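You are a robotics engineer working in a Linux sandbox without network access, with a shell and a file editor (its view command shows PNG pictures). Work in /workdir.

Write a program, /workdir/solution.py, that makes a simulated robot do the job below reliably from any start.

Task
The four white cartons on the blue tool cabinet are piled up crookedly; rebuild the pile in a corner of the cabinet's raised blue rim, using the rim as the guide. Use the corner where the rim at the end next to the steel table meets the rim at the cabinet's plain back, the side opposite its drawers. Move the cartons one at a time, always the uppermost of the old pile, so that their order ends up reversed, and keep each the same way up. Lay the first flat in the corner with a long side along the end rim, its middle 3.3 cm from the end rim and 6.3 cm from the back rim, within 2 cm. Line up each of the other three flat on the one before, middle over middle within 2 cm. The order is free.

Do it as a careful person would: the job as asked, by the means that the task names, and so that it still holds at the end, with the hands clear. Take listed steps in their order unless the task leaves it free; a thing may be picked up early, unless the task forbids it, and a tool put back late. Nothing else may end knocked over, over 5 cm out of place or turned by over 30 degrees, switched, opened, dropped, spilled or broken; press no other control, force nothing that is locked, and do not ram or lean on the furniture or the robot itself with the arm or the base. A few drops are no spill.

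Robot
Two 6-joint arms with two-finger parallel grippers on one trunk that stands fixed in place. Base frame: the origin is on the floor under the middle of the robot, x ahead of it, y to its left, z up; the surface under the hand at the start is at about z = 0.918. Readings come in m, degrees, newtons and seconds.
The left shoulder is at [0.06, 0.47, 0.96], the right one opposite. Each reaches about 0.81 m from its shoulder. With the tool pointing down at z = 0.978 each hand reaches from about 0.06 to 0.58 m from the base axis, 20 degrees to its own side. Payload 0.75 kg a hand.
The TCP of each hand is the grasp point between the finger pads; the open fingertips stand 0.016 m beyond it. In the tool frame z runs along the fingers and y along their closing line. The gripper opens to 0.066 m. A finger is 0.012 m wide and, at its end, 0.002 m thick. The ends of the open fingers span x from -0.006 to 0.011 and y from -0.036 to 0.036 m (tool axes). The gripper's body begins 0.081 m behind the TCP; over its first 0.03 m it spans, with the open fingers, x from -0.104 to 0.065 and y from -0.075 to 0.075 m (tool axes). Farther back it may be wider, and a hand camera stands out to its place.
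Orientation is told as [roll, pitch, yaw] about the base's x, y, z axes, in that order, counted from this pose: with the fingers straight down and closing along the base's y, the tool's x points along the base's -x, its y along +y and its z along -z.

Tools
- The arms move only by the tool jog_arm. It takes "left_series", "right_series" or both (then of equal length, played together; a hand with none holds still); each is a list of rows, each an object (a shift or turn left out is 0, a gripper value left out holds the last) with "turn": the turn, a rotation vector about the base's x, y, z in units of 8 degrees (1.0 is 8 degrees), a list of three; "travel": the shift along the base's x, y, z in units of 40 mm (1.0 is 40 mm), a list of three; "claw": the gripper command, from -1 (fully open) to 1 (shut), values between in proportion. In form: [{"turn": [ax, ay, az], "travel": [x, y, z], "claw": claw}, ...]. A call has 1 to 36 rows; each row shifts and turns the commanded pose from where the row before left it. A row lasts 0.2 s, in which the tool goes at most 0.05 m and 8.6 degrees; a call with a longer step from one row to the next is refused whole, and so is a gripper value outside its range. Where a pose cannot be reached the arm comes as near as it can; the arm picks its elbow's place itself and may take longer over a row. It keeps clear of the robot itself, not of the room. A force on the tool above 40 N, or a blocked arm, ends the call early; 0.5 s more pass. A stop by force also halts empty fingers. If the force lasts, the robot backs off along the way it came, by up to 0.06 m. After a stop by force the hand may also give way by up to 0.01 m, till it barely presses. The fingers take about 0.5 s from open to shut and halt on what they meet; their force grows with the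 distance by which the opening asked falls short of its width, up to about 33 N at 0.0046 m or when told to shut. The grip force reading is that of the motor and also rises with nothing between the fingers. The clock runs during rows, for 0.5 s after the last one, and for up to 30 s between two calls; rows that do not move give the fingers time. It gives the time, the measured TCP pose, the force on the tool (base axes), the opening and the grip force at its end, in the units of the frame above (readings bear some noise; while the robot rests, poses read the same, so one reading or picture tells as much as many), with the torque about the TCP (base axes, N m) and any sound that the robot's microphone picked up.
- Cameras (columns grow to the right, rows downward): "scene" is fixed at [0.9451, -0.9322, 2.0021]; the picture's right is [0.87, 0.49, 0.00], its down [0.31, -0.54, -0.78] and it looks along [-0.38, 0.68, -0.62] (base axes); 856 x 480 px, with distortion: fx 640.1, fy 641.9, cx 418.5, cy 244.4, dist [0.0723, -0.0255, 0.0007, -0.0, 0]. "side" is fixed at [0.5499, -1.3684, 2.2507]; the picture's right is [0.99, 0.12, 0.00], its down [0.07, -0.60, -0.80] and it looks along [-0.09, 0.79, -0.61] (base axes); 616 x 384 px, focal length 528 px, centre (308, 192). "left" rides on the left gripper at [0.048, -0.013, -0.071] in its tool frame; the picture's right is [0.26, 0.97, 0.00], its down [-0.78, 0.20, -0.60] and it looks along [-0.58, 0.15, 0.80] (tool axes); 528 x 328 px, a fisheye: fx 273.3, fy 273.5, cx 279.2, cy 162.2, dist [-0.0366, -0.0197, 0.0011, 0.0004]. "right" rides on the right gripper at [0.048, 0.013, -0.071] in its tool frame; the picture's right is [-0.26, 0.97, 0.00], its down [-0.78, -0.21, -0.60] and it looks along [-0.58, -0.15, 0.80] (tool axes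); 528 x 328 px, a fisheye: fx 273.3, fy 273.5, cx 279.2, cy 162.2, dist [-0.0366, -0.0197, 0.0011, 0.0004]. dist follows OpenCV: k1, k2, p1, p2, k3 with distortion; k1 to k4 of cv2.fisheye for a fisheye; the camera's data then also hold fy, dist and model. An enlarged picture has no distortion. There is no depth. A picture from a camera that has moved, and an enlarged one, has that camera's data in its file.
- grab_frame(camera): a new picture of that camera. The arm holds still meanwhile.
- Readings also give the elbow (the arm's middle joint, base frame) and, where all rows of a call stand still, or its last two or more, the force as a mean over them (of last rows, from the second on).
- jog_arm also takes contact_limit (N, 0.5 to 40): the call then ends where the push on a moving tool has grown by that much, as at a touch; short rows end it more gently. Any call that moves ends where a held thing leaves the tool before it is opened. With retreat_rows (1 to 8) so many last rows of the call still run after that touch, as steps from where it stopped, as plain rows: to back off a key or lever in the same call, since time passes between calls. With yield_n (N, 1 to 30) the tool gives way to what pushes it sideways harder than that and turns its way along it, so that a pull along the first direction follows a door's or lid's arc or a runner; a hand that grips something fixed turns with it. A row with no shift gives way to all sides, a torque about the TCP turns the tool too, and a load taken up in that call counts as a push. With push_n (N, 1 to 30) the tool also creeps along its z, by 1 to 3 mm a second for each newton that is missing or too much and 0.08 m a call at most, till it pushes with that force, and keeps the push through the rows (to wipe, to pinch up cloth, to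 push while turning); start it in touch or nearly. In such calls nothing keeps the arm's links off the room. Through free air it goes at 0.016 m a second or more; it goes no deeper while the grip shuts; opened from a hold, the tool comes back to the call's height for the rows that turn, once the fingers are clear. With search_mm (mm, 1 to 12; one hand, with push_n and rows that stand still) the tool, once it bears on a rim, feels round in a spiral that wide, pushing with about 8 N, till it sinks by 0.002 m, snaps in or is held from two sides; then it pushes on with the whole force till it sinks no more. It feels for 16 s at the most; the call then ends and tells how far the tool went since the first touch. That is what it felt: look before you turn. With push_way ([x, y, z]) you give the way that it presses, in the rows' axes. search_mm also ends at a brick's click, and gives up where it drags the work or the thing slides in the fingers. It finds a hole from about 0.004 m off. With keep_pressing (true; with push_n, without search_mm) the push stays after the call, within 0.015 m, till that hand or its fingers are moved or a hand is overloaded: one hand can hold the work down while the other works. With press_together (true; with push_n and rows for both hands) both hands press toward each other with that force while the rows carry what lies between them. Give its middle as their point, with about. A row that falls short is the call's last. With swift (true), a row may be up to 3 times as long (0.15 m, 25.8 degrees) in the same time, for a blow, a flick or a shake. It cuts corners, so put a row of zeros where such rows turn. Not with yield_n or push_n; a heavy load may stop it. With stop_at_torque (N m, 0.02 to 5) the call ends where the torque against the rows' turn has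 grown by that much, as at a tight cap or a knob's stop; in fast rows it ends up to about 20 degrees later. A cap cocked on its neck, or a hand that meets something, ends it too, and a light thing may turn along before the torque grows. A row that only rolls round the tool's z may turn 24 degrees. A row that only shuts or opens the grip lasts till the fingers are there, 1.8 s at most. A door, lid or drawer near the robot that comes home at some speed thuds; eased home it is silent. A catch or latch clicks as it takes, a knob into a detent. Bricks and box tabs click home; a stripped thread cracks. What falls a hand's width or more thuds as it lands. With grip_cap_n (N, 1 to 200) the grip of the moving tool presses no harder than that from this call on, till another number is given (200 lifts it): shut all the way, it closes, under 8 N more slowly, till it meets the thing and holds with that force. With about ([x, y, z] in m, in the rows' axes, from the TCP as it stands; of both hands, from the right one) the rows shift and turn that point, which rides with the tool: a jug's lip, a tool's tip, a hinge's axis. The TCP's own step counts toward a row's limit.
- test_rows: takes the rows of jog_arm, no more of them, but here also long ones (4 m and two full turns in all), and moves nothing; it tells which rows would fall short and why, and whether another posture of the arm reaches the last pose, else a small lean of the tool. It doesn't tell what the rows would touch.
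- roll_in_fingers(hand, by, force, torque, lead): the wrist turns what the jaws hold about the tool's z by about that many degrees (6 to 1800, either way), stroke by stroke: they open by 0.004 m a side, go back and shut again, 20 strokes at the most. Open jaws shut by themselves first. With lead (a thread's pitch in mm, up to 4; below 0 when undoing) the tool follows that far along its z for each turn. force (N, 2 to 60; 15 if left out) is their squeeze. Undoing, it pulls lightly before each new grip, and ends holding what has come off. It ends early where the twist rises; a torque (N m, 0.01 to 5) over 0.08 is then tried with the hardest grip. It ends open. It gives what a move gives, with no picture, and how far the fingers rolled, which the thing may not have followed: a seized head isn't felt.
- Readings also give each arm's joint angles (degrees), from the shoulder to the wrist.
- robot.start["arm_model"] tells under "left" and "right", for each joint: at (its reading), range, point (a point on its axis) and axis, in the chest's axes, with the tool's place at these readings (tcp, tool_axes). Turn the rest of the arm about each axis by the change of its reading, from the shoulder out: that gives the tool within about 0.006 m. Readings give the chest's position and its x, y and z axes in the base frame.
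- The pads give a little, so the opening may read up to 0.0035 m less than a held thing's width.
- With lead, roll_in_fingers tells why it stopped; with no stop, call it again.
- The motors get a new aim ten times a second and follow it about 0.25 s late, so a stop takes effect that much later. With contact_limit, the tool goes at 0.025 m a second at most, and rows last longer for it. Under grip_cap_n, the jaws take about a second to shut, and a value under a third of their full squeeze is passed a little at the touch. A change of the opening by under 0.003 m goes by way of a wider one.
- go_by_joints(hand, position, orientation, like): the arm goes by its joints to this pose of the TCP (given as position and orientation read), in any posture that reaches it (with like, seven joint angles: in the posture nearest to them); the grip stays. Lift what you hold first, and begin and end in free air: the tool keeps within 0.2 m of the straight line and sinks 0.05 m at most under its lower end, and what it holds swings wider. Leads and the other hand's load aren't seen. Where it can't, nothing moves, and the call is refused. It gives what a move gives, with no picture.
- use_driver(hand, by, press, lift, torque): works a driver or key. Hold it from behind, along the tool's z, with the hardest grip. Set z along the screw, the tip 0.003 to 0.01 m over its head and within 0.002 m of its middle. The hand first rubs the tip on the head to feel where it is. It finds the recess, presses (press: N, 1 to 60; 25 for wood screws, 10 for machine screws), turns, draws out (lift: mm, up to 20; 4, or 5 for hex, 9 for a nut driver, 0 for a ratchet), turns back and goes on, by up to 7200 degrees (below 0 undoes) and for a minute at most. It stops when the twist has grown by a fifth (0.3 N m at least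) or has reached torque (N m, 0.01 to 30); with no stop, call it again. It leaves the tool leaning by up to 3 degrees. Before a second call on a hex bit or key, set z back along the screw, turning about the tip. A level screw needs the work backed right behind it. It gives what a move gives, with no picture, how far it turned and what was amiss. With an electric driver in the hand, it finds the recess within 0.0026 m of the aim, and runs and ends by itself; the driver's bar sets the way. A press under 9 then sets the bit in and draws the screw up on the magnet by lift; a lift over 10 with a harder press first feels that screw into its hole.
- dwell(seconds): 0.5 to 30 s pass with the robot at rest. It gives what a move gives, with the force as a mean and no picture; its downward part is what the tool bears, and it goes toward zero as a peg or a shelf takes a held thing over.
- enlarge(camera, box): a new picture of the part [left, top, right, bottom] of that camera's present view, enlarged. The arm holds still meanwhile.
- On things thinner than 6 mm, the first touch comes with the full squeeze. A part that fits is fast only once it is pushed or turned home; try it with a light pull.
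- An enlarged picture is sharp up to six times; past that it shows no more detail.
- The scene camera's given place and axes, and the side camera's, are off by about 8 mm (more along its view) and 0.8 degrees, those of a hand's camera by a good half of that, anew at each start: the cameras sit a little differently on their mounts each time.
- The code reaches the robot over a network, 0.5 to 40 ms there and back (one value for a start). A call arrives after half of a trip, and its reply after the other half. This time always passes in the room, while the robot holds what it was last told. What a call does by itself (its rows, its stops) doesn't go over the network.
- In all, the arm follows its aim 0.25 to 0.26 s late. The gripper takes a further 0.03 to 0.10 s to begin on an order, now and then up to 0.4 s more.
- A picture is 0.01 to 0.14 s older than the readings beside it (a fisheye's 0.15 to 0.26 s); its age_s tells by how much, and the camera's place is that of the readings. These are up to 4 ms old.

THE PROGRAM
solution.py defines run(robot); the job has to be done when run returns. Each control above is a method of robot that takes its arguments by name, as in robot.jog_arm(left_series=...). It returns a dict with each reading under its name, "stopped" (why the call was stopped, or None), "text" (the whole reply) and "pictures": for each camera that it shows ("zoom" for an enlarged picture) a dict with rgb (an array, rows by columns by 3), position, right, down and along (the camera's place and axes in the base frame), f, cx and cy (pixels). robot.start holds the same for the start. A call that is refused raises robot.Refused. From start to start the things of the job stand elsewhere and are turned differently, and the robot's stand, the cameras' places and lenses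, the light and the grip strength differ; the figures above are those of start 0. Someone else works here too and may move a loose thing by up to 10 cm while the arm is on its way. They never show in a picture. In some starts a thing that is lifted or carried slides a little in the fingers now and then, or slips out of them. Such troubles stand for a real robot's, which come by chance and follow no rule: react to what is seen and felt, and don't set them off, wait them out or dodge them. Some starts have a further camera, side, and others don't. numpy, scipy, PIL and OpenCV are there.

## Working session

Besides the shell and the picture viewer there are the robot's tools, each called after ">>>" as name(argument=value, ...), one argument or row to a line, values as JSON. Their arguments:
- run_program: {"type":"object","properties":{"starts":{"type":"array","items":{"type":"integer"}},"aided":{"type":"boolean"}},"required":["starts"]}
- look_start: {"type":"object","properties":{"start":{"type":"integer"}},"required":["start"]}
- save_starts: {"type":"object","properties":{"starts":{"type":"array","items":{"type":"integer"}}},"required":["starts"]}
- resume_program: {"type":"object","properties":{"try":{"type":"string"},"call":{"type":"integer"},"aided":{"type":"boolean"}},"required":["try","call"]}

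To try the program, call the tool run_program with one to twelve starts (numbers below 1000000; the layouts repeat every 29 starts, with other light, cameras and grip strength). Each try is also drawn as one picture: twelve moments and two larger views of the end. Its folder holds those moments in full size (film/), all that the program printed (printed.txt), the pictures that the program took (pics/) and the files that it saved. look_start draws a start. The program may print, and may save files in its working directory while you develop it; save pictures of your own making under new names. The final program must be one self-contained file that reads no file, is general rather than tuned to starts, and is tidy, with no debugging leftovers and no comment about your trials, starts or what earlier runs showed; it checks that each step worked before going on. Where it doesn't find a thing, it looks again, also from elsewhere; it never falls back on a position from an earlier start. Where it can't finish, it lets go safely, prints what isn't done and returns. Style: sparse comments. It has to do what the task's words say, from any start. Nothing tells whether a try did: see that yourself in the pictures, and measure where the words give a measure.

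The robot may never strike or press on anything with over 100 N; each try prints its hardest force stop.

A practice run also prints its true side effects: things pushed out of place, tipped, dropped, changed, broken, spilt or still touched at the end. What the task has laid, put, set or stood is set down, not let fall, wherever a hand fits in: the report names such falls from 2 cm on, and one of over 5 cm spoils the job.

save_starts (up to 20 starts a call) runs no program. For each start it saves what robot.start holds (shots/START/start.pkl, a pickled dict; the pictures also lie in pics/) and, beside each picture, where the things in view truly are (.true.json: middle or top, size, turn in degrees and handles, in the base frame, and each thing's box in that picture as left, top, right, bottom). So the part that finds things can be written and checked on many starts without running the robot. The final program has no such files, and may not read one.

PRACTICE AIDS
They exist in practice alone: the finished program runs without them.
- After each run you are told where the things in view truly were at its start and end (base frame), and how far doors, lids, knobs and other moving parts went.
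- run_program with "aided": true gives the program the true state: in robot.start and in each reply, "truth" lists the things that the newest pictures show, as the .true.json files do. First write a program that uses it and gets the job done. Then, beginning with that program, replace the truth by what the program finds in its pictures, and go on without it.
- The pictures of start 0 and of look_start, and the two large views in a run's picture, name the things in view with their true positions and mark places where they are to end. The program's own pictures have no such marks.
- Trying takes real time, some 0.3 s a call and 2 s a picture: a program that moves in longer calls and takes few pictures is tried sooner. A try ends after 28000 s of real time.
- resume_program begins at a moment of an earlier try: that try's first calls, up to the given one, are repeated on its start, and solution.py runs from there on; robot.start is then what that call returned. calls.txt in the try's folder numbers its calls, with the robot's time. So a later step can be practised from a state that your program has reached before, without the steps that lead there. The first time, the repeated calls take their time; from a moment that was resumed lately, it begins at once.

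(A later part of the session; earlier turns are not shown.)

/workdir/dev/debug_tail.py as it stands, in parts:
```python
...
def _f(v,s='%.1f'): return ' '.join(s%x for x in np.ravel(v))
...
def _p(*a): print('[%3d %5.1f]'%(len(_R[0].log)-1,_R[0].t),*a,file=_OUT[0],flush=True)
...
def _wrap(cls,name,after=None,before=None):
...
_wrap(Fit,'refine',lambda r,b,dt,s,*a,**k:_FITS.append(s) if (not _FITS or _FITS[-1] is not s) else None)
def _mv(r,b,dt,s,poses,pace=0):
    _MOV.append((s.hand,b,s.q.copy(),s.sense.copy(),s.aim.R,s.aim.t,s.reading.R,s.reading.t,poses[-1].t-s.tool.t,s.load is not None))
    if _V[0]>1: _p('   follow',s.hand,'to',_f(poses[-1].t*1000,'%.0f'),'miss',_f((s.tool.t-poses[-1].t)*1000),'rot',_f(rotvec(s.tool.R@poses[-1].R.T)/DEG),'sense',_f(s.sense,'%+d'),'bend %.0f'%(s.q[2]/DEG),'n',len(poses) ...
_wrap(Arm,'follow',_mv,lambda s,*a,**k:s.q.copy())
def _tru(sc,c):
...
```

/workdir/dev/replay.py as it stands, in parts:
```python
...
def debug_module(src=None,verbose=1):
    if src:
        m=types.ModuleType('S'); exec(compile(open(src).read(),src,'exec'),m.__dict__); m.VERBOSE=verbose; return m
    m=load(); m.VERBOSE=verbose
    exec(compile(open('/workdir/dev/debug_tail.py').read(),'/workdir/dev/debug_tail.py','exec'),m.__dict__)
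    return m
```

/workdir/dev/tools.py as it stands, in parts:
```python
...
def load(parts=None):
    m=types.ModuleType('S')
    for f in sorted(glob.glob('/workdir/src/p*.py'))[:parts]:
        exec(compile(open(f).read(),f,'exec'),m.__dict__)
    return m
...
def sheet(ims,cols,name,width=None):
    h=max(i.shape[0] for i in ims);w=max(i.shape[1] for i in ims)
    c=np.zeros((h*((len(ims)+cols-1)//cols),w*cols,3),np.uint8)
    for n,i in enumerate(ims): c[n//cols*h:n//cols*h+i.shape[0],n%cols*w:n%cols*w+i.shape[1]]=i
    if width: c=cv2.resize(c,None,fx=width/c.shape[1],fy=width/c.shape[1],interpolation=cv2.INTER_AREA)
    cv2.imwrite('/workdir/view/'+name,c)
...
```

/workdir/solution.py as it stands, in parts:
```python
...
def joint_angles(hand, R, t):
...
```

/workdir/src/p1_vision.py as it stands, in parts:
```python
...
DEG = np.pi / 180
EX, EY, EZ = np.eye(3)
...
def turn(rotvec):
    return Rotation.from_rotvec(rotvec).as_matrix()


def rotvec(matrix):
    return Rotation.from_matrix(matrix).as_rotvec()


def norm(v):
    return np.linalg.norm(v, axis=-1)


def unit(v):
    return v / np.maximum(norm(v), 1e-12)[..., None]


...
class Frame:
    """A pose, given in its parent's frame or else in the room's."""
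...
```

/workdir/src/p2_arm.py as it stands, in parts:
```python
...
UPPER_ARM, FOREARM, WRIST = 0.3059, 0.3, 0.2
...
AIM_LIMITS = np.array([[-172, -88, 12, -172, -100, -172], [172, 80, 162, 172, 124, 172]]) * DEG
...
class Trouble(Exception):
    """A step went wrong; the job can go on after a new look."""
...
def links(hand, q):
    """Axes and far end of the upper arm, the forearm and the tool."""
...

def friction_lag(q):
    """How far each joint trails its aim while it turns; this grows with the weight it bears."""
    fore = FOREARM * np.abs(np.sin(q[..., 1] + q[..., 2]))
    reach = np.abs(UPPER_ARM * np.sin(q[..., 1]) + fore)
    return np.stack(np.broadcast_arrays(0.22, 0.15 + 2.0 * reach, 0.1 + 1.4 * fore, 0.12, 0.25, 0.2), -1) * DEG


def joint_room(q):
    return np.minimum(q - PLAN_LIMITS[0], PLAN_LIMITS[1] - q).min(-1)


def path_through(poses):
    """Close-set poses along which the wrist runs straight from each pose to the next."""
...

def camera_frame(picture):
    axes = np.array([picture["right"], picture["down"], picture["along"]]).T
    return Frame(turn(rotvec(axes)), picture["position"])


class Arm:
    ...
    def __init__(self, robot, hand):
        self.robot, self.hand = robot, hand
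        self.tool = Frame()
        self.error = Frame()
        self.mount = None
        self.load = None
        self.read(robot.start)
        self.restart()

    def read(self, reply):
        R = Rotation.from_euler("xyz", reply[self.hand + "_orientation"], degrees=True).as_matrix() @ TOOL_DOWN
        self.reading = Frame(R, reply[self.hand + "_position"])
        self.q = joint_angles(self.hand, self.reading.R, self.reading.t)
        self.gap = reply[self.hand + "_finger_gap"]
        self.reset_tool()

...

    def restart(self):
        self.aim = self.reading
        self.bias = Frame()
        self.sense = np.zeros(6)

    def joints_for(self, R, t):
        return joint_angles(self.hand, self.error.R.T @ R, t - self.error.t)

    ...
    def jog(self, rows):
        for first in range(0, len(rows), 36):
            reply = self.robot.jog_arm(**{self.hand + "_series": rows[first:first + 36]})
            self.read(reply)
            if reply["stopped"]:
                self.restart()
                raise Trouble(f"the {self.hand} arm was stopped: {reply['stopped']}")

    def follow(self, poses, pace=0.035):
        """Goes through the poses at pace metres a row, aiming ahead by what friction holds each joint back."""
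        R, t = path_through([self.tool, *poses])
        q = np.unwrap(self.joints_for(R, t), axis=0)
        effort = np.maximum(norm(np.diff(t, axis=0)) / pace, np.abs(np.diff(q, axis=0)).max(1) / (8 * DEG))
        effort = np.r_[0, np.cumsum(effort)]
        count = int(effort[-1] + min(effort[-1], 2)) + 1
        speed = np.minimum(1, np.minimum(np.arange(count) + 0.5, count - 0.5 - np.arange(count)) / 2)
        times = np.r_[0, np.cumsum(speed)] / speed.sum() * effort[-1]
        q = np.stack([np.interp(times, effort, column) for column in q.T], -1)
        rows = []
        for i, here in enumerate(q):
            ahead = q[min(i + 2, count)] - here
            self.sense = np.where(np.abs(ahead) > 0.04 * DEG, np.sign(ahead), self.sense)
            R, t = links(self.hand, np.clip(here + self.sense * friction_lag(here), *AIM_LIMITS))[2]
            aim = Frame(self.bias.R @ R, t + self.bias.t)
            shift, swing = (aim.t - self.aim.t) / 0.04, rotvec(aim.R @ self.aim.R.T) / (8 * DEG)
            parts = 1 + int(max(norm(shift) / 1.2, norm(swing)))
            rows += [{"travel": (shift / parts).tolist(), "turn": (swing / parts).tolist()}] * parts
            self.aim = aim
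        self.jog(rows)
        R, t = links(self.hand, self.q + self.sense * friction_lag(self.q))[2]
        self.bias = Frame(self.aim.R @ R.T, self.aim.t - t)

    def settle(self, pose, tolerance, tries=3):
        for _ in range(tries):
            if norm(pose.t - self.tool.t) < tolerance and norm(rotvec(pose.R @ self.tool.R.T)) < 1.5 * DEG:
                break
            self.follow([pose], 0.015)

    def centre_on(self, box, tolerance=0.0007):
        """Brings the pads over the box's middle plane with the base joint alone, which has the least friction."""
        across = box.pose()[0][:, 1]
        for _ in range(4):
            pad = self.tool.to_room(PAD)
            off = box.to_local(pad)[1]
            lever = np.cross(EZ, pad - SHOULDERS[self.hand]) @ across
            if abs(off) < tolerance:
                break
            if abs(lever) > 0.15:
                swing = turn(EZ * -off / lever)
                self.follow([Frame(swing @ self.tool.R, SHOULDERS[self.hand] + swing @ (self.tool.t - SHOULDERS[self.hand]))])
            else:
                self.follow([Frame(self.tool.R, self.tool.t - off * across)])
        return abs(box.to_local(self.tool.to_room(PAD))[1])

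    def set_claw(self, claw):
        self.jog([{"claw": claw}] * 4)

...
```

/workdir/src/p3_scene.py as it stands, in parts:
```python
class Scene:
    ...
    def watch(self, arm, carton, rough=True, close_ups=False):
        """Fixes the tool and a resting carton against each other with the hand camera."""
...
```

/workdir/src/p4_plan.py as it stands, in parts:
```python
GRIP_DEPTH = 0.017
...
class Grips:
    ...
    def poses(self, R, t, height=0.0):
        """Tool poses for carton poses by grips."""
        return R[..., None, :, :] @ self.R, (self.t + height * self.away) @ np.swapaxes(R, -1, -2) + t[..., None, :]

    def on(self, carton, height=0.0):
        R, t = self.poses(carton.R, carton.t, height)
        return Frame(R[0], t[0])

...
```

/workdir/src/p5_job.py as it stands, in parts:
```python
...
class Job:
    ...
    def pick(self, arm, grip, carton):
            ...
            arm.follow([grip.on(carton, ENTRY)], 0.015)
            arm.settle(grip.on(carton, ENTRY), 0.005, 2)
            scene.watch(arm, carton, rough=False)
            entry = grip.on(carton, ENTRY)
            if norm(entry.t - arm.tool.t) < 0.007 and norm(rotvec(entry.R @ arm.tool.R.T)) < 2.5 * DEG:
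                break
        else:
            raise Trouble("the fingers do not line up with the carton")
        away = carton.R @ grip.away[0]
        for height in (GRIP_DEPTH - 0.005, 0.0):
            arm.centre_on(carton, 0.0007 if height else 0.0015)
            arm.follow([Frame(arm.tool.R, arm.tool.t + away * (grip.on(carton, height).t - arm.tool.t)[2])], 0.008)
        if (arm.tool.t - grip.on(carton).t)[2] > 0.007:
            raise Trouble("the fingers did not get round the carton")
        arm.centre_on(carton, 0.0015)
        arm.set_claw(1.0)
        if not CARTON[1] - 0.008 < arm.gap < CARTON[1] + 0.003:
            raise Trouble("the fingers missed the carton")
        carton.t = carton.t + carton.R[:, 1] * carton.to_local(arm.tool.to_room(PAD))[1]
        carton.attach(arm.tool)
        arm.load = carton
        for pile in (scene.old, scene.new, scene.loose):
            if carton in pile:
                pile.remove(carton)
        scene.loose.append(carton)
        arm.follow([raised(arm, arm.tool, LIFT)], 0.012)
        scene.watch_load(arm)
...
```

View /workdir/start0/pics/000_scene.png

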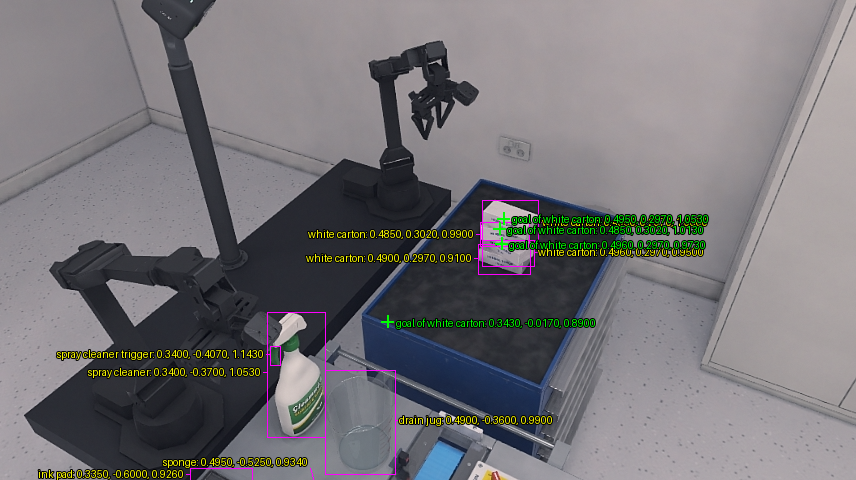

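```bash
cd /workdir && cat > dev/t_band.py <<'E'
from dev.tools import *
S=load()
for d in sorted(glob.glob('/workdir/runs/008*')):
    M=pickle.load(open(d+'/rec.pkl','rb'))['mov']
    for hand in ('left','right'):
        rows=[]
        for h,q0,q1,sense,aR,at,rR,rt,miss,load_ in M:
            if h!=hand: continue
            qa=S.joint_angles(h,aR,at)
            rows.append(np.r_[(qa-q1)/S.DEG,(q1-q0)/S.DEG,sense,q1/S.DEG,load_])
        rows=np.array(rows)
        if len(rows)<8: continue
        out=[]
        for j in range(6):
            p=rows[(rows[:,6+j]>0.3)&(rows[:,12+j]>0),j]; n=rows[(rows[:,6+j]<-0.3)&(rows[:,12+j]<0),j]
            out.append('c%5.2f h%4.2f s%4.2f'%((np.median(p)+np.median(n))/2,(np.median(p)-np.median(n))/2,(p.std()+n.std())/2) if len(p) and len(n) else '-')
        print(d[-10:],hand[0],len(rows),' | '.join(out))
E
./py dev/t_band.py; cat runs/009_start2/solution.py | tail -40
```

```text
08_start10 l 41 c 0.16 h0.10 s0.44 | c-0.48 h0.25 s0.70 | c-0.65 h0.34 s0.45 | c-0.39 h0.08 s0.38 | c 0.11 h0.01 s0.32 | c 0.42 h0.06 s0.50
08_start10 r 45 c-0.17 h0.02 s0.27 | c 0.21 h1.15 s0.40 | c-1.61 h1.14 s1.10 | c 0.12 h0.17 s0.34 | c 0.47 h-0.30 s0.71 | c-0.02 h0.18 s0.39
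008_start2 l 9 c-0.12 h0.17 s0.29 | c 0.44 h0.61 s0.08 | c-1.28 h0.62 s0.72 | c 0.03 h0.34 s0.32 | c 0.86 h0.27 s0.26 | c-0.26 h-0.15 s0.69
08_start26 l 8 c-0.30 h0.19 s0.34 | c 0.74 h1.10 s0.29 | c-3.64 h0.51 s2.11 | c 1.22 h-1.08 s0.18 | c 2.06 h0.12 s0.68 | c-0.17 h-0.55 s0.75
008_start5 r 39 c-0.11 h0.08 s0.15 | c 0.06 h1.12 s0.36 | c-1.97 h0.81 s1.09 | c 0.18 h0.19 s0.38 | c 0.82 h0.30 s0.62 | c-0.12 h0.18 s0.43
            scene.loose.remove(carton)
            scene.new.append(carton)

    def work(self):
        for arm in self.arms:
            arm.follow([parking(arm)])
        self.scene.survey()
        for _ in range(16):
            if len(self.scene.new) == 4:
                break
            self.step()
        self.travel(self.active, parking(self.active))


def run(robot):
    Job(robot).work()

def run(robot):
    import pickle
    J=Job(robot); out=[]
    for a in J.arms: a.follow([parking(a)])
    def cmd(a,q,tag,still=0):
        R,t=links(a.hand,q)[2]; aim=Frame(R,t)
        sh,sw=(aim.t-a.aim.t)/.04,rotvec(aim.R@a.aim.R.T)/(8*DEG); n=1+int(max(norm(sh)/1.1,norm(sw)))
        a.jog([{'travel':(sh/n).tolist(),'turn':(sw/n).tolist()}]*n+[{}]*still); a.aim=aim
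        out.append((a.hand,tag,q,a.q.copy()))
    for a,poses in ((J.arms[0],(([.55,.1,1.13],50),([.40,.25,1.13],20))),(J.arms[1],(([.42,-.05,1.13],45),))):
        for p,pitch in poses:
            g=Frame(turn(-EY*pitch*DEG)@TOOL_DOWN,p); a.follow([g])
            q0=a.joints_for(g.R,g.t); A=np.array([.8,2.8,2.4,1.2,1.2,1.2])*DEG
            for k in list(np.linspace(0,-1,3))+list(np.linspace(-1,1,9))[1:]+list(np.linspace(1,-1,9))[1:]+list(np.linspace(-1,0,5))[1:]:
                cmd(a,q0+A*k,'sweep')
            for w in (.5,.5,1,2,4):
                a.read(robot.dwell(seconds=w)); out.append((a.hand,'dwell%s'%w,q0,a.q.copy()))
            cmd(a,q0+A,'big')
            for w in (.5,.5,1,2):
                a.read(robot.dwell(seconds=w)); out.append((a.hand,'dwell%s'%w,q0+A,a.q.copy()))
            a.bias=Frame(); a.sense=np.ones(6)
        a.follow([parking(a)])
    pickle.dump(out,open('sweep.pkl','wb'))
```

```bash
cd /workdir && cp -r src src_v1 && python3 - <<'E'
import re
p='src/p2_arm.py'; s=open(p).read()
a=s.index('def friction_lag'); b=s.index('def joint_room')
s=s[:a]+'''def friction_lag(q):
    """How far each joint trails its aim while it turns; at the shoulder this grows with the reach."""
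    reach = np.abs(UPPER_ARM * np.sin(q[..., 1]) + FOREARM * np.sin(q[..., 1] + q[..., 2]))
    return np.stack(np.broadcast_arrays(0.1, 0.2 + 2.0 * reach, 0.35, 0.12, 0.25, 0.1), -1) * DEG


'''+s[b:]
s=s.replace('''        self.read(robot.start)
        self.restart()
''','''        self.read(robot.start)
        self.aim = self.reading
''')
a=s.index('    def restart(self)'); b=s.index('    def joints_for')
s=s[:a]+s[b:]
s=s.replace("                self.restart()\n","                self.aim = self.reading\n")
a=s.index('    def follow('); b=s.index('    def settle(')
s=s[:a]+'''    def follow(self, poses, pace=0.035):
        """Goes through the poses at pace metres a row, keeping the present offset between aim and arm."""
        R, t = path_through([self.tool, *poses])
        sag = Frame(turn(limited(rotvec(self.aim.R @ self.reading.R.T), 4 * DEG)), limited(self.aim.t - self.reading.t, 0.025))
        q = paced(np.unwrap(self.joints_for(R, t), axis=0), norm(np.diff(t, axis=0)) / pace)
        rows = []
        for R, t in zip(*links(self.hand, np.clip(with_lead(q), *AIM_LIMITS))[2]):
            aim = Frame(sag.R @ R, t + sag.t)
            shift, swing = (aim.t - self.aim.t) / 0.04, rotvec(aim.R @ self.aim.R.T) / (8 * DEG)
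            parts = 1 + int(max(norm(shift) / 1.2, norm(swing)))
            rows += [{"travel": (shift / parts).tolist(), "turn": (swing / parts).tolist()}] * parts
            self.aim = aim
        self.jog(rows)

'''+s[b:]
s=s.replace('''def camera_frame(picture)''','''def paced(q, rows):
    """A path of joint angles resampled row by row, with a soft start and stop; rows is what each step may take."""
    effort = np.r_[0, np.cumsum(np.maximum(rows, np.abs(np.diff(q, axis=0)).max(1) / (8 * DEG)))]
    count = int(effort[-1] + min(effort[-1], 2)) + 1
    speed = np.minimum(1, np.minimum(np.arange(count) + 0.5, count - 0.5 - np.arange(count)) / 2)
    times = np.r_[0, np.cumsum(speed)] / speed.sum() * effort[-1]
    return np.stack([np.interp(times, effort, column) for column in q.T], -1)


def with_lead(q):
    """Aims that run ahead of each joint by what friction holds it back, and let go of it at the end."""
    aims, sense = [], np.zeros(6)
    for i, lag in enumerate(friction_lag(q)):
        ahead = q[i:] - q[i]
        clear = np.abs(ahead) > 0.2 * lag
        sense = np.where(clear.any(0), np.sign(ahead[clear.argmax(0), range(6)]), sense)
        aims.append(q[i] + sense * lag)
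    return np.array([*aims, aims[-1], q[-1]])


def limited(vector, length):
    return unit(vector) * min(norm(vector), length)


def camera_frame(picture)''')
open(p,'w').write(s)

p='src/p5_job.py'; s=open(p).read()
a=s.index('        away = carton.R @ grip.away[0]\n        for height in'); b=s.index('        arm.set_claw(1.0)')
s=s[:a]+'''        away = carton.R @ grip.away[0]
        for height in (GRIP_DEPTH + 0.006, GRIP_DEPTH - 0.006, 0.0, 0.0):
            drop = (arm.tool.t - grip.on(carton, height).t)[2]
            if drop > 0.003:
                arm.centre_on(carton, 0.001 if height else 0.002)
                arm.follow([Frame(arm.tool.R, arm.tool.t - away * (arm.tool.t - grip.on(carton, height).t)[2])], 0.006)
        scene.watch(arm, carton, rough=False)
        if (arm.tool.t - grip.on(carton).t)[2] > 0.007:
            raise Trouble("the fingers did not get round the carton")
        arm.centre_on(carton, 0.002)
'''+s[b:]
s=s.replace('''        for _ in range(4):
            aim = Frame(arm.tool.R, arm.tool.t - EZ * drop)
            arm.follow([aim], 0.005)
            if arm.tool.t[2] - aim.t[2] > 0.002:
                break
            drop = 0.004
''','''        arm.follow([Frame(arm.tool.R, arm.tool.t - EZ * drop)], 0.005)
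        for _ in range(4):
            before = arm.tool.t[2]
            arm.follow([Frame(arm.tool.R, arm.tool.t - EZ * 0.004)], 0.005)
            if before - arm.tool.t[2] < 0.002:
                break
''')
open(p,'w').write(s)

p='dev/debug_tail.py'; s=open(p).read()
a=s.index('def _mv('); b=s.index("_wrap(Arm,'follow'")
s=s[:a]+'''def _mv(r,b,dt,s,poses,pace=0):
    _MOV.append((s.hand,b[0],s.q.copy(),s.joints_for(poses[-1].R,poses[-1].t),s.aim.R,s.aim.t,poses[-1].t-b[1],s.tool.t-poses[-1].t,s.load is not None,b[2]))
    if _V[0]>1: _p('   follow',s.hand,'by',_f((poses[-1].t-b[1])*1000,'%.0f'),'miss',_f((s.tool.t-poses[-1].t)*1000),'rot',_f(rotvec(s.tool.R@poses[-1].R.T)/DEG),'bend %.0f'%(s.q[2]/DEG),'n',len(poses))
'''+s[b:]
s=s.replace("lambda s,*a,**k:s.q.copy())","lambda s,*a,**k:(s.q.copy(),s.tool.t.copy(),__import__('sys')._getframe(2).f_code.co_name))")
open(p,'w').write(s)
E
./build 2
```

```text
1329 solution.py
```

>>> run_program(
  starts=[1,3,4,6,7,8,26,9],
  aided=true,
)

```text
start 1: the program ran to its end; ended at 258 s after 203 calls; force stops 0; side effects: none; picture: runs/010_start1/film.png
truly, at the start (base frame, m): white carton middle [0.545, 0.161, 1.03], turned -95.0 degrees; tool cabinet top top [0.55, 0.23, 0.89], turned 90.0 degrees; white carton middle [0.535, 0.166, 0.99], turned -74.0 degrees; white carton middle [0.546, 0.161, 0.95], turned -108.0 degrees; white carton middle [0.54, 0.161, 0.91], turned -90.0 degrees; spray cleaner trigger middle [0.39, -0.457, 1.143], turned to -0.0 degrees (shut 0.0, open 20.0); spray cleaner middle [0.39, -0.42, 1.053], turned 90.0 degrees; drain jug middle [0.54, -0.41, 0.99], turned 90.0 degrees; ink pad middle [0.385, -0.65, 0.926], turned 90.0 degrees; sponge middle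 [0.545, -0.575, 0.934]; rubber stamp middle [0.39, -0.78, 0.957], turned 90.0 degrees; batch record pad middle [0.535, -0.73, 0.921], turned 90.0 degrees
truly, at the end (base frame, m): white carton middle [0.394, -0.072, 0.91], turned -90.0 degrees; tool cabinet top top [0.55, 0.23, 0.89], turned 90.0 degrees; white carton middle [0.399, -0.067, 0.95], turned -90.0 degrees; white carton middle [0.402, -0.062, 0.99], turned -91.0 degrees; white carton middle [0.403, -0.069, 1.03], turned -91.0 degrees; spray cleaner trigger middle [0.39, -0.457, 1.143], turned to -0.0 degrees (shut 0.0, open 20.0); spray cleaner middle [0.39, -0.42, 1.053], turned 90.0 degrees
truly, parts that move: spray cleaner trigger turns from 0 (shut) to 20 (open) degrees: -0 at the start, -0 to -0 on the way, -0 at the end; top tool cabinet drawer slides from 0 (shut) to 375 (open) mm: 0 at the start, 0 to 0 on the way, 0 at the end; second tool cabinet drawer slides from 0 (shut) to 375 (open) mm: 0 at the start, 0 to 0 on the way, 0 at the end; third tool cabinet drawer slides from 0 (shut) to 375 (open) mm: 0 at the start, 0 to 0 on the way, 0 at the end; fourth tool cabinet drawer slides from 0 (shut) to 375 (open) mm: 0 at the start, 0 to 0 on the way, 0 at the end
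solution.py:241: RuntimeWarning: overflow encountered in multiply
  self._maps[kind, b::period] = np.minimum(cv2.distanceTransform(mask, cv2.DIST_L2, 5) * 3, 255)

start 3: the program ran to its end; ended at 191 s after 151 calls; force stops 0; side effects: none; picture: runs/010_start3/film.png
truly, at the start (base frame, m): white carton middle [0.495, -0.117, 1.03], turned -95.0 degrees; tool cabinet top top [0.5, 0.18, 0.89], turned 90.0 degrees; white carton middle [0.485, -0.112, 0.99], turned -74.0 degrees; white carton middle [0.496, -0.117, 0.95], turned -108.0 degrees; white carton middle [0.49, -0.117, 0.91], turned -90.0 degrees; spray cleaner trigger middle [0.34, -0.507, 1.143], turned to -0.0 degrees (shut 0.0, open 20.0); spray cleaner middle [0.34, -0.47, 1.053], turned 90.0 degrees; drain jug middle [0.49, -0.46, 0.99], turned 90.0 degrees
truly, at the end (base frame, m): white carton middle [0.342, -0.118, 0.91], turned -90.0 degrees; tool cabinet top top [0.5, 0.18, 0.89], turned 90.0 degrees; white carton middle [0.343, -0.118, 0.95], turned -90.0 degrees; white carton middle [0.343, -0.12, 0.99], turned -89.0 degrees; white carton middle [0.343, -0.12, 1.03], turned -89.0 degrees; spray cleaner trigger middle [0.34, -0.507, 1.143], turned to -0.0 degrees (shut 0.0, open 20.0); spray cleaner middle [0.34, -0.47, 1.053], turned 90.0 degrees; drain jug middle [0.49, -0.46, 0.99], turned 90.0 degrees
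truly, parts that move: spray cleaner trigger turns from 0 (shut) to 20 (open) degrees: -0 at the start, -0 to -0 on the way, -0 at the end; top tool cabinet drawer slides from 0 (shut) to 375 (open) mm: 0 at the start, 0 to 0 on the way, 0 at the end; main switch turns from 0 (shut) to 90 (open) degrees: 90 at the start, 90 to 90 on the way, 90 at the end; second tool cabinet drawer slides from 0 (shut) to 375 (open) mm: 0 at the start, 0 to 0 on the way, 0 at the end; third tool cabinet drawer slides from 0 (shut) to 375 (open) mm: 0 at the start, 0 to 0 on the way, 0 at the end

start 4: the program ran to its end; ended at 46 s after 27 calls; force stops 0; side effects: carton tipped; carton was dropped, not set down; picture: runs/010_start4/film.png
truly, at the start (base frame, m): white carton middle [0.595, 0.182, 1.03], turned -95.0 degrees; tool cabinet top top [0.6, 0.13, 0.89], turned 90.0 degrees; white carton middle [0.585, 0.187, 0.99], turned -74.0 degrees; white carton middle [0.596, 0.182, 0.95], turned -108.0 degrees; white carton middle [0.59, 0.182, 0.91], turned -90.0 degrees; spray cleaner trigger middle [0.44, -0.557, 1.143], turned to -0.0 degrees (shut 0.0, open 20.0); spray cleaner middle [0.44, -0.52, 1.053], turned 90.0 degrees; drain jug middle [0.59, -0.51, 0.99], turned 90.0 degrees; ink pad middle [0.435, -0.75, 0.926], turned 90.0 degrees; sponge middle [0.595, -0.675, 0.934]
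truly, at the end (base frame, m): white carton middle [0.52, 0.058, 0.91], turned 81.0 degrees; tool cabinet top top [0.6, 0.13, 0.89], turned 90.0 degrees; white carton middle [0.585, 0.187, 0.99], turned -74.0 degrees; white carton middle [0.596, 0.182, 0.95], turned -108.0 degrees; white carton middle [0.59, 0.182, 0.91], turned -90.0 degrees; top tool cabinet drawer middle [0.696, 0.13, 0.808], slid to 0.0 (shut 0.0, open 0.375); spray cleaner trigger middle [0.44, -0.557, 1.143], turned to -0.0 degrees (shut 0.0, open 20.0); spray cleaner middle [0.44, -0.52, 1.053], turned 90.0 degrees; second tool cabinet drawer middle [0.696, 0.13, 0.722], slid to 0.0 (shut 0.0, open 0.375)
truly, parts that move: spray cleaner trigger turns from 0 (shut) to 20 (open) degrees: -0 at the start, -0 to -0 on the way, -0 at the end; top tool cabinet drawer slides from 0 (shut) to 375 (open) mm: 0 at the start, 0 to 0 on the way, 0 at the end; second tool cabinet drawer slides from 0 (shut) to 375 (open) mm: 0 at the start, 0 to 0 on the way, 0 at the end; third tool cabinet drawer slides from 0 (shut) to 375 (open) mm: 0 at the start, 0 to 0 on the way, 0 at the end
CRASH Trouble('the left arm was stopped: stopped in row 12 (left hand): the held thing left the tool; the commanded pose is now the measured one')

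start 6: the program ran to its end; ended at 49 s after 26 calls; force stops 0; side effects: none; picture: runs/010_start6/film.png
truly, at the start (base frame, m): white carton middle [0.395, 0.09, 1.03], turned -95.0 degrees; tool cabinet top top [0.55, 0.23, 0.89], turned 90.0 degrees; white carton middle [0.385, 0.095, 0.99], turned -74.0 degrees; white carton middle [0.396, 0.09, 0.95], turned -108.0 degrees; white carton middle [0.39, 0.09, 0.91], turned -90.0 degrees; spray cleaner trigger middle [0.39, -0.457, 1.143], turned to -0.0 degrees (shut 0.0, open 20.0); spray cleaner middle [0.39, -0.42, 1.053], turned 90.0 degrees; drain jug middle [0.54, -0.41, 0.99], turned 90.0 degrees; ink pad middle [0.385, -0.65, 0.926], turned 90.0 degrees; sponge middle [0.545, -0.575, 0.934]; rubber stamp middle [0.39, -0.78, 0.957], turned 90.0 degrees; batch record pad middle [0.535, -0.73, 0.921], turned 90.0 degrees
truly, at the end (base frame, m): white carton middle [0.394, 0.09, 1.03], turned -95.0 degrees; tool cabinet top top [0.55, 0.23, 0.89], turned 90.0 degrees; white carton middle [0.385, 0.095, 0.99], turned -74.0 degrees; white carton middle [0.396, 0.09, 0.95], turned -108.0 degrees; white carton middle [0.39, 0.09, 0.91], turned -90.0 degrees; spray cleaner trigger middle [0.39, -0.457, 1.143], turned to -0.0 degrees (shut 0.0, open 20.0); spray cleaner middle [0.39, -0.42, 1.053], turned 90.0 degrees; top tool cabinet drawer middle [0.646, 0.23, 0.808], slid to 0.0 (shut 0.0, open 0.375)
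truly, parts that move: spray cleaner trigger turns from 0 (shut) to 20 (open) degrees: -0 at the start, -0 to -0 on the way, -0 at the end; top tool cabinet drawer slides from 0 (shut) to 375 (open) mm: 0 at the start, 0 to 0 on the way, 0 at the end; second tool cabinet drawer slides from 0 (shut) to 375 (open) mm: 0 at the start, 0 to 0 on the way, 0 at the end
CRASH Trouble('the left arm was stopped: stopped in row 8 (left hand): the held thing left the tool; the commanded pose is now the measured one')

start 7: the program ran to its end; ended at 153 s after 116 calls; force stops 0; side effects: none; picture: runs/010_start7/film.png
truly, at the start (base frame, m): white carton middle [0.599, 0.19, 1.03], turned -95.0 degrees; tool cabinet top top [0.5, 0.33, 0.89], turned 90.0 degrees; white carton middle [0.589, 0.195, 0.99], turned -74.0 degrees; white carton middle [0.6, 0.19, 0.95], turned -108.0 degrees; white carton middle [0.594, 0.19, 0.91], turned -90.0 degrees; spray cleaner trigger middle [0.34, -0.357, 1.143], turned to -0.0 degrees (shut 0.0, open 20.0); spray cleaner middle [0.34, -0.32, 1.053], turned 90.0 degrees; ink pad middle [0.335, -0.55, 0.926], turned 90.0 degrees; sponge middle [0.495, -0.475, 0.934]; drain jug middle [0.49, -0.31, 0.99], turned 90.0 degrees; rubber stamp middle [0.34, -0.68, 0.957], turned 90.0 degrees; batch record pad middle [0.485, -0.63, 0.921], turned 90.0 degrees; stop gate middle [0.572, -0.706, 0.981], turned to 0.0 degrees (shut 0.0, open 90.0); inspection lamp switch middle [0.45, -0.812, 0.951], turned to 0.0 degrees (shut 0.0, open 90.0)
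truly, at the end (base frame, m): white carton middle [0.346, 0.028, 0.91], turned -90.0 degrees; tool cabinet top top [0.5, 0.33, 0.89], turned 90.0 degrees; white carton middle [0.348, 0.025, 0.95], turned -89.0 degrees; white carton middle [0.349, 0.023, 0.99], turned -89.0 degrees; white carton middle [0.561, 0.143, 0.91], turned -95.0 degrees; spray cleaner trigger middle [0.34, -0.357, 1.143], turned to -0.0 degrees (shut 0.0, open 20.0); top tool cabinet drawer middle [0.596, 0.33, 0.808], slid to 0.0 (shut 0.0, open 0.375); spray cleaner middle [0.34, -0.32, 1.053], turned 90.0 degrees; second tool cabinet drawer middle [0.596, 0.33, 0.722], slid to 0.0 (shut 0.0, open 0.375); ink pad middle [0.335, -0.55, 0.926], turned 90.0 degrees; third tool cabinet drawer middle [0.596, 0.33, 0.637], slid to 0.0 (shut 0.0, open 0.375); drain jug middle [0.49, -0.31, 0.99], turned 90.0 degrees; rubber stamp middle [0.34, -0.68, 0.957], turned 90.0 degrees; sponge middle [0.495, -0.475, 0.934]
truly, parts that move: spray cleaner trigger turns from 0 (shut) to 20 (open) degrees: -0 at the start, -0 to -0 on the way, -0 at the end; stop gate turns from 0 (shut) to 90 (open) degrees: 0 at the start, 0 to 0 on the way, 0 at the end; inspection lamp switch turns from 0 (shut) to 90 (open) degrees: 0 at the start, 0 to 0 on the way, 0 at the end; top tool cabinet drawer slides from 0 (shut) to 375 (open) mm: 0 at the start, 0 to 0 on the way, 0 at the end; second tool cabinet drawer slides from 0 (shut) to 375 (open) mm: 0 at the start, 0 to 0 on the way, 0 at the end; third tool cabinet drawer slides from 0 (shut) to 375 (open) mm: 0 at the start, 0 to 0 on the way, 0 at the end; fourth tool cabinet drawer slides from 0 (shut) to 375 (open) mm: 0 at the start, 0 to 0 on the way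, 0 at the end
CRASH Trouble('a carton is not where it was')

start 8: the program ran to its end; ended at 216 s after 158 calls; force stops 0; side effects: none; picture: runs/010_start8/film.png
truly, at the start (base frame, m): white carton middle [0.394, 0.04, 1.03], turned -95.0 degrees; tool cabinet top top [0.5, 0.18, 0.89], turned 90.0 degrees; white carton middle [0.384, 0.045, 0.99], turned -74.0 degrees; white carton middle [0.395, 0.04, 0.95], turned -108.0 degrees; white carton middle [0.389, 0.04, 0.91], turned -90.0 degrees; spray cleaner trigger middle [0.34, -0.507, 1.143], turned to -0.0 degrees (shut 0.0, open 20.0); spray cleaner middle [0.34, -0.47, 1.053], turned 90.0 degrees; drain jug middle [0.49, -0.46, 0.99], turned 90.0 degrees; ink pad middle [0.335, -0.7, 0.926], turned 90.0 degrees; sponge middle [0.495, -0.625, 0.934]; rubber stamp middle [0.34, -0.83, 0.957], turned 90.0 degrees; batch record pad middle [0.485, -0.78, 0.921], turned 90.0 degrees
truly, at the end (base frame, m): white carton middle [0.343, -0.119, 0.91], turned -89.0 degrees; tool cabinet top top [0.5, 0.18, 0.89], turned 90.0 degrees; white carton middle [0.343, -0.118, 0.95], turned -88.0 degrees; white carton middle [0.343, -0.121, 0.99], turned -88.0 degrees; white carton middle [0.344, -0.125, 1.03], turned -88.0 degrees; spray cleaner trigger middle [0.34, -0.507, 1.143], turned to -0.0 degrees (shut 0.0, open 20.0); spray cleaner middle [0.34, -0.47, 1.053], turned 90.0 degrees; drain jug middle [0.49, -0.46, 0.99], turned 90.0 degrees
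truly, parts that move: spray cleaner trigger turns from 0 (shut) to 20 (open) degrees: -0 at the start, -0 to -0 on the way, -0 at the end; top tool cabinet drawer slides from 0 (shut) to 375 (open) mm: 0 at the start, 0 to 0 on the way, 0 at the end; second tool cabinet drawer slides from 0 (shut) to 375 (open) mm: 0 at the start, 0 to 0 on the way, 0 at the end

start 26: the program ran to its end; ended at 51 s after 29 calls; force stops 0; side effects: none; picture: runs/010_start26/film.png
truly, at the start (base frame, m): white carton middle [0.613, -0.01, 1.03], turned -95.0 degrees; tool cabinet top top [0.5, 0.13, 0.89], turned 90.0 degrees; white carton middle [0.603, -0.005, 0.99], turned -74.0 degrees; white carton middle [0.614, -0.01, 0.95], turned -108.0 degrees; white carton middle [0.608, -0.01, 0.91], turned -90.0 degrees
truly, at the end (base frame, m): white carton middle [0.595, 0.001, 1.03], turned -98.0 degrees; tool cabinet top top [0.5, 0.13, 0.89], turned 90.0 degrees; white carton middle [0.603, -0.005, 0.99], turned -74.0 degrees; white carton middle [0.614, -0.01, 0.95], turned -108.0 degrees; white carton middle [0.608, -0.01, 0.91], turned -90.0 degrees; spray cleaner trigger middle [0.34, -0.557, 1.143], turned to -0.0 degrees (shut 0.0, open 20.0); spray cleaner middle [0.34, -0.52, 1.053], turned 90.0 degrees; top tool cabinet drawer middle [0.596, 0.13, 0.808], slid to 0.0 (shut 0.0, open 0.375); second tool cabinet drawer middle [0.596, 0.13, 0.722], slid to 0.0 (shut 0.0, open 0.375); drain jug middle [0.49, -0.51, 0.99], turned 90.0 degrees
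truly, parts that move: spray cleaner trigger turns from 0 (shut) to 20 (open) degrees: -0 at the start, -0 to -0 on the way, -0 at the end; top tool cabinet drawer slides from 0 (shut) to 375 (open) mm: 0 at the start, 0 to 0 on the way, 0 at the end; second tool cabinet drawer slides from 0 (shut) to 375 (open) mm: 0 at the start, 0 to 0 on the way, 0 at the end; third tool cabinet drawer slides from 0 (shut) to 375 (open) mm: 0 at the start, 0 to 0 on the way, 0 at the end
CRASH Trouble('the left arm was stopped: stopped in row 10 (left hand): the held thing left the tool; the commanded pose is now the measured one')

start 9: the program ran to its end; ended at 247 s after 193 calls; force stops 0; side effects: none; picture: runs/010_start9/film.png
truly, at the start (base frame, m): white carton middle [0.545, 0.059, 1.03], turned -95.0 degrees; tool cabinet top top [0.55, 0.23, 0.89], turned 90.0 degrees; white carton middle [0.535, 0.064, 0.99], turned -74.0 degrees; white carton middle [0.546, 0.059, 0.95], turned -108.0 degrees; white carton middle [0.54, 0.059, 0.91], turned -90.0 degrees; spray cleaner trigger middle [0.39, -0.457, 1.143], turned to -0.0 degrees (shut 0.0, open 20.0); spray cleaner middle [0.39, -0.42, 1.053], turned 90.0 degrees; drain jug middle [0.54, -0.41, 0.99], turned 90.0 degrees; ink pad middle [0.385, -0.65, 0.926], turned 90.0 degrees; sponge middle [0.545, -0.575, 0.934]; rubber stamp middle [0.39, -0.78, 0.957], turned 90.0 degrees; batch record pad middle [0.535, -0.73, 0.921], turned 90.0 degrees
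truly, at the end (base frame, m): white carton middle [0.394, -0.071, 0.91], turned -91.0 degrees; tool cabinet top top [0.55, 0.23, 0.89], turned 90.0 degrees; white carton middle [0.39, -0.068, 0.95], turned -90.0 degrees; white carton middle [0.392, -0.07, 0.99], turned -90.0 degrees; white carton middle [0.392, -0.072, 1.03], turned -90.0 degrees; spray cleaner trigger middle [0.39, -0.457, 1.143], turned to -0.0 degrees (shut 0.0, open 20.0); spray cleaner middle [0.39, -0.42, 1.053], turned 90.0 degrees
truly, parts that move: spray cleaner trigger turns from 0 (shut) to 20 (open) degrees: -0 at the start, -0 to -0 on the way, -0 at the end; top tool cabinet drawer slides from 0 (shut) to 375 (open) mm: 0 at the start, 0 to 0 on the way, 0 at the end; second tool cabinet drawer slides from 0 (shut) to 375 (open) mm: 0 at the start, 0 to 0 on the way, 0 at the end; third tool cabinet drawer slides from 0 (shut) to 375 (open) mm: 0 at the start, 0 to 0 on the way, 0 at the end; fourth tool cabinet drawer slides from 0 (shut) to 375 (open) mm: 0 at the start, 0 to 0 on the way, 0 at the end
```

```bash
cd /workdir && for s in 4 6 26; do echo == $s; grep -v '^ \|^$' runs/010_start$s/dbg.txt | tail -n 17 | head -n 15 | cut -c1-200; done; echo == 7; grep -v '^ \|^$' runs/010_start7/dbg.txt | tail -n 8 | cut -c1-200
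```

```text
== 4
[ 17  31.5] watch 0.1s 100/71 0/0 0/0 0/0 98/102  err 2.3 2.4 -3.3 r -6.2 2.4 2.1  vs truth -0.3 -2.7 -0.3 yaw 0.0 tilt 0.4/0
[ 17  31.5]    centred 0.0 mm in 0
[ 18  33.2]    follow left by 1 -0 -3 miss 0.2 0.9 2.9 rot -0.1 -0.2 0.2 bend 49 n 1
[ 18  33.2]    centred 0.9 mm in 0
[ 19  35.3]    follow left by 5 -0 -15 miss -0.4 0.5 -1.1 rot 0.2 0.1 0.0 bend 51 n 1
[ 19  35.3]    centred 1.4 mm in 0
[ 20  37.2]    follow left by 4 -0 -10 miss -0.9 -0.3 -0.9 rot -0.1 0.1 0.0 bend 52 n 1
[ 22  38.2] watch 0.2s 99/38 0/0 0/0 0/0 99/109  err 2.1 3.3 -3.5 r -6.3 2.4 2.4  vs truth -0.3 -2.8 -0.2 yaw 0.0 tilt 0.4/0
[ 22  38.2]    centred 2.0 mm in 0
[ 23  39.9] claw 1.0 gap 0.0583
[ 24  42.0]    follow left by 0 0 30 miss 0.5 -0.6 -2.6 rot 0.1 0.3 -0.1 bend 45 n 1
[ 26  43.0] watch_load 0.2s 100/38 0/0 0/0 0/0 98/105  err 1.6 3.2 -3.4 r -6.2 2.3 2.0  vs truth -0.6 -1.8 -0.7 yaw 0.2 tilt 0.3/0
[ 27  46.0] !! jog_arm stopped in row 12 (left hand): the held thing left the tool; the commanded pose is now the measured one | time_s: 46.0 / left_position: [0.4707, 0.0389, 1.0621] / left_orientati
[ 27  46.0]    follow left by -121 -176 -117 miss 3.2 37.7 101.9 rot 1.8 0.2 -0.4 bend 31 n 3
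[ 27  46.0] Traceback (most recent call last):
== 6
[ 17  34.5] watch 0.1s 100/61 0/0 0/0 0/0 100/111  err -3.3 -20.0 7.9 r 0.4 -4.5 -2.2  vs truth -0.4 -0.5 -0.7 yaw -0.1 tilt 0.3/0
[ 18  36.0]    follow left by 1 1 0 miss 0.4 -0.1 0.3 rot -0.2 0.0 -0.1 bend 76 n 1
[ 18  36.0]    centred 0.1 mm in 1
[ 19  37.7]    follow left by 3 -0 -7 miss -0.1 0.5 -0.6 rot 0.0 0.0 -0.1 bend 77 n 1
[ 19  37.7]    centred 0.4 mm in 0
[ 20  39.8]    follow left by 5 -0 -11 miss -0.4 2.4 -0.2 rot 0.1 0.1 0.2 bend 79 n 1
[ 21  41.1]    follow left by -3 -2 0 miss 1.0 -0.4 0.7 rot -0.3 -0.3 0.1 bend 79 n 1
[ 21  41.1]    centred 0.3 mm in 1
[ 22  43.3]    follow left by 5 -0 -12 miss -1.4 -0.2 -0.7 rot 0.1 0.2 -0.0 bend 80 n 1
[ 24  44.3] watch 0.2s 100/40 0/0 100/5 95/11 97/98  err -3.2 -19.7 7.7 r 0.5 -4.3 -2.7  vs truth 0.1 0.6 -0.1 yaw -0.3 tilt 0.3/0
[ 24  44.3]    centred 1.8 mm in 0
[ 25  46.0] claw 1.0 gap 0.0584
[ 26  48.8] !! jog_arm stopped in row 8 (left hand): the held thing left the tool; the commanded pose is now the measured one | time_s: 48.8 / left_position: [0.3793, 0.104, 1.0656] / left_orientation
[ 26  48.8]    follow left by 0 0 30 miss 1.2 -1.7 -2.1 rot 0.3 0.1 -0.2 bend 75 n 1
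[ 26  48.8] Traceback (most recent call last):
== 26
[ 19  36.4]    follow left by 1 1 0 miss 0.8 -0.1 -1.3 rot -0.0 -0.1 -0.3 bend 30 n 1
[ 19  36.4]    centred 0.1 mm in 1
[ 20  38.5]    follow left by 7 -0 -12 miss -0.9 1.8 10.4 rot -0.6 -0.4 0.0 bend 30 n 1
[ 20  38.5]    centred 1.6 mm in 0
[ 21  41.1]    follow left by 12 -1 -21 miss 0.2 -0.5 3.5 rot -0.1 -0.2 -0.2 bend 29 n 1
[ 21  41.1]    centred 1.1 mm in 0
[ 22  42.6]    follow left by 2 -0 -4 miss 1.0 1.2 -4.4 rot 0.2 0.2 0.1 bend 30 n 1
[ 24  43.6] watch 0.1s 100/34 0/0 100/8 77/64 99/74  err 3.2 0.8 2.1 r 2.9 -1.1 -0.8  vs truth -0.0 0.8 0.2 yaw 0.1 tilt 0.4/0
[ 24  43.6]    centred 1.9 mm in 0
[ 25  45.4] claw 1.0 gap 0.0588
[ 26  47.5]    follow left by -4 5 30 miss 0.3 -1.2 -14.7 rot 0.9 0.8 -0.2 bend 27 n 1
[ 28  48.5] watch_load 0.2s 100/36 0/0 0/0 67/32 97/73  err 2.3 1.4 3.2 r 2.8 -0.9 -1.2  vs truth -0.6 1.2 2.0 yaw -0.1 tilt 0.3/1
[ 29  51.2] !! jog_arm stopped in row 10 (left hand): the held thing left the tool; the commanded pose is now the measured one | time_s: 51.2 / left_position: [0.4775, -0.022, 1.0857] / left_orientati
[ 29  51.2]    follow left by -234 -73 -108 miss 136.5 46.6 139.3 rot 1.0 -0.7 -3.1 bend 36 n 3
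[ 29  51.2] Traceback (most recent call last):
== 7
[111 146.8] watch 0.7s 79/64 100/45 0/0 0/0 99/77 | 99/85 30/21 93/96 95/146 96/198 | 98/61 0/0 93/77 100/109 98/147  err 3.1 -3.4 -0.3 r -0.7 1.0 -1.5  vs truth -2.8 1.8 -1.8 yaw 0.1 tilt 0.3/0
[113 146.8] confirm 0.5s 100/248 74/221 0/0 0/0 0/0 | 99/248 76/156 0/0 0/0 0/0  vs truth -1.1 1.3 -0.9 yaw 0.4 tilt 0.4/0
[113 146.8] PLAN 0.0s left grip 35 0 0 from 0.601 0.187 0.909 1 to 0.355 0.020 1.028 1 direct
[114 151.7]    follow left by 239 168 -80 miss -0.4 2.2 0.8 rot -0.7 0.5 0.0 bend 61 n 3
[116 152.7] watch FAIL 0.2s 100/64 19/66 0/0 0/0 0/0  err 3.1 -3.4 -0.3 r -0.7 1.0 -1.5  vs truth 31.9 48.3 -0.9 yaw 5.4 tilt 0.4/0
[116 152.7] Traceback (most recent call last):
<run_path>.Trouble: a carton is not where it was
[116 152.7] END cpu 24 wall 292 Tue Dec 22 06:43:35 2026
```

View /workdir/runs/010_start4/film.png

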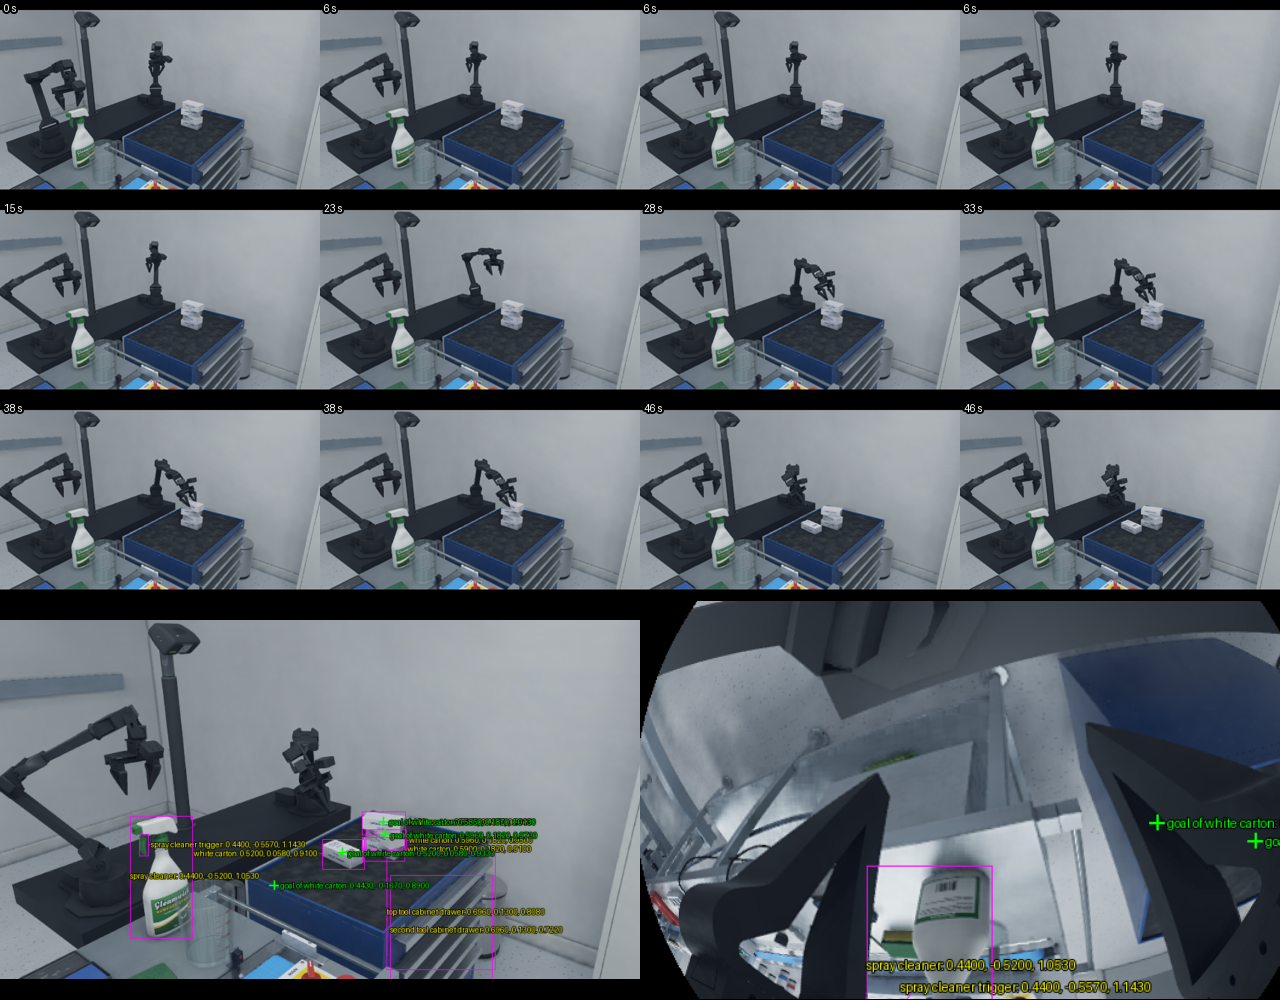

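```bash
cd /workdir && ls runs/010_start4/pics | grep png | tr '\n' ' '; cat > /tmp/a.py <<'E'
from dev.tools import *
fs=sorted(glob.glob('/workdir/runs/010_start4/pics/*zoom.png'))[:2]+sorted(glob.glob('/workdir/runs/010_start4/pics/*left.png'))[2:3]+sorted(glob.glob('/workdir/runs/010_start1/pics/*zoom.png'))[-2:-1]
ims=[cv2.imread(f) for f in fs]; print([i.shape for i in ims])
ims=[cv2.resize(i,(760,int(760*i.shape[0]/i.shape[1])),interpolation=cv2.INTER_CUBIC) for i in ims]
sheet(ims,2,'a.png')
E
./py /tmp/a.py
```

```text
000_left.png 000_right.png 000_scene.png 000_side.png 004_scene.png 005_side.png 006_zoom.png 008_zoom.png 009_zoom.png 010_zoom.png 014_left.png 018_left.png 021_left.png 028_left.png 032_left.png [(479, 856, 3), (384, 616, 3), (328, 528, 3), (479, 856, 3)]
```

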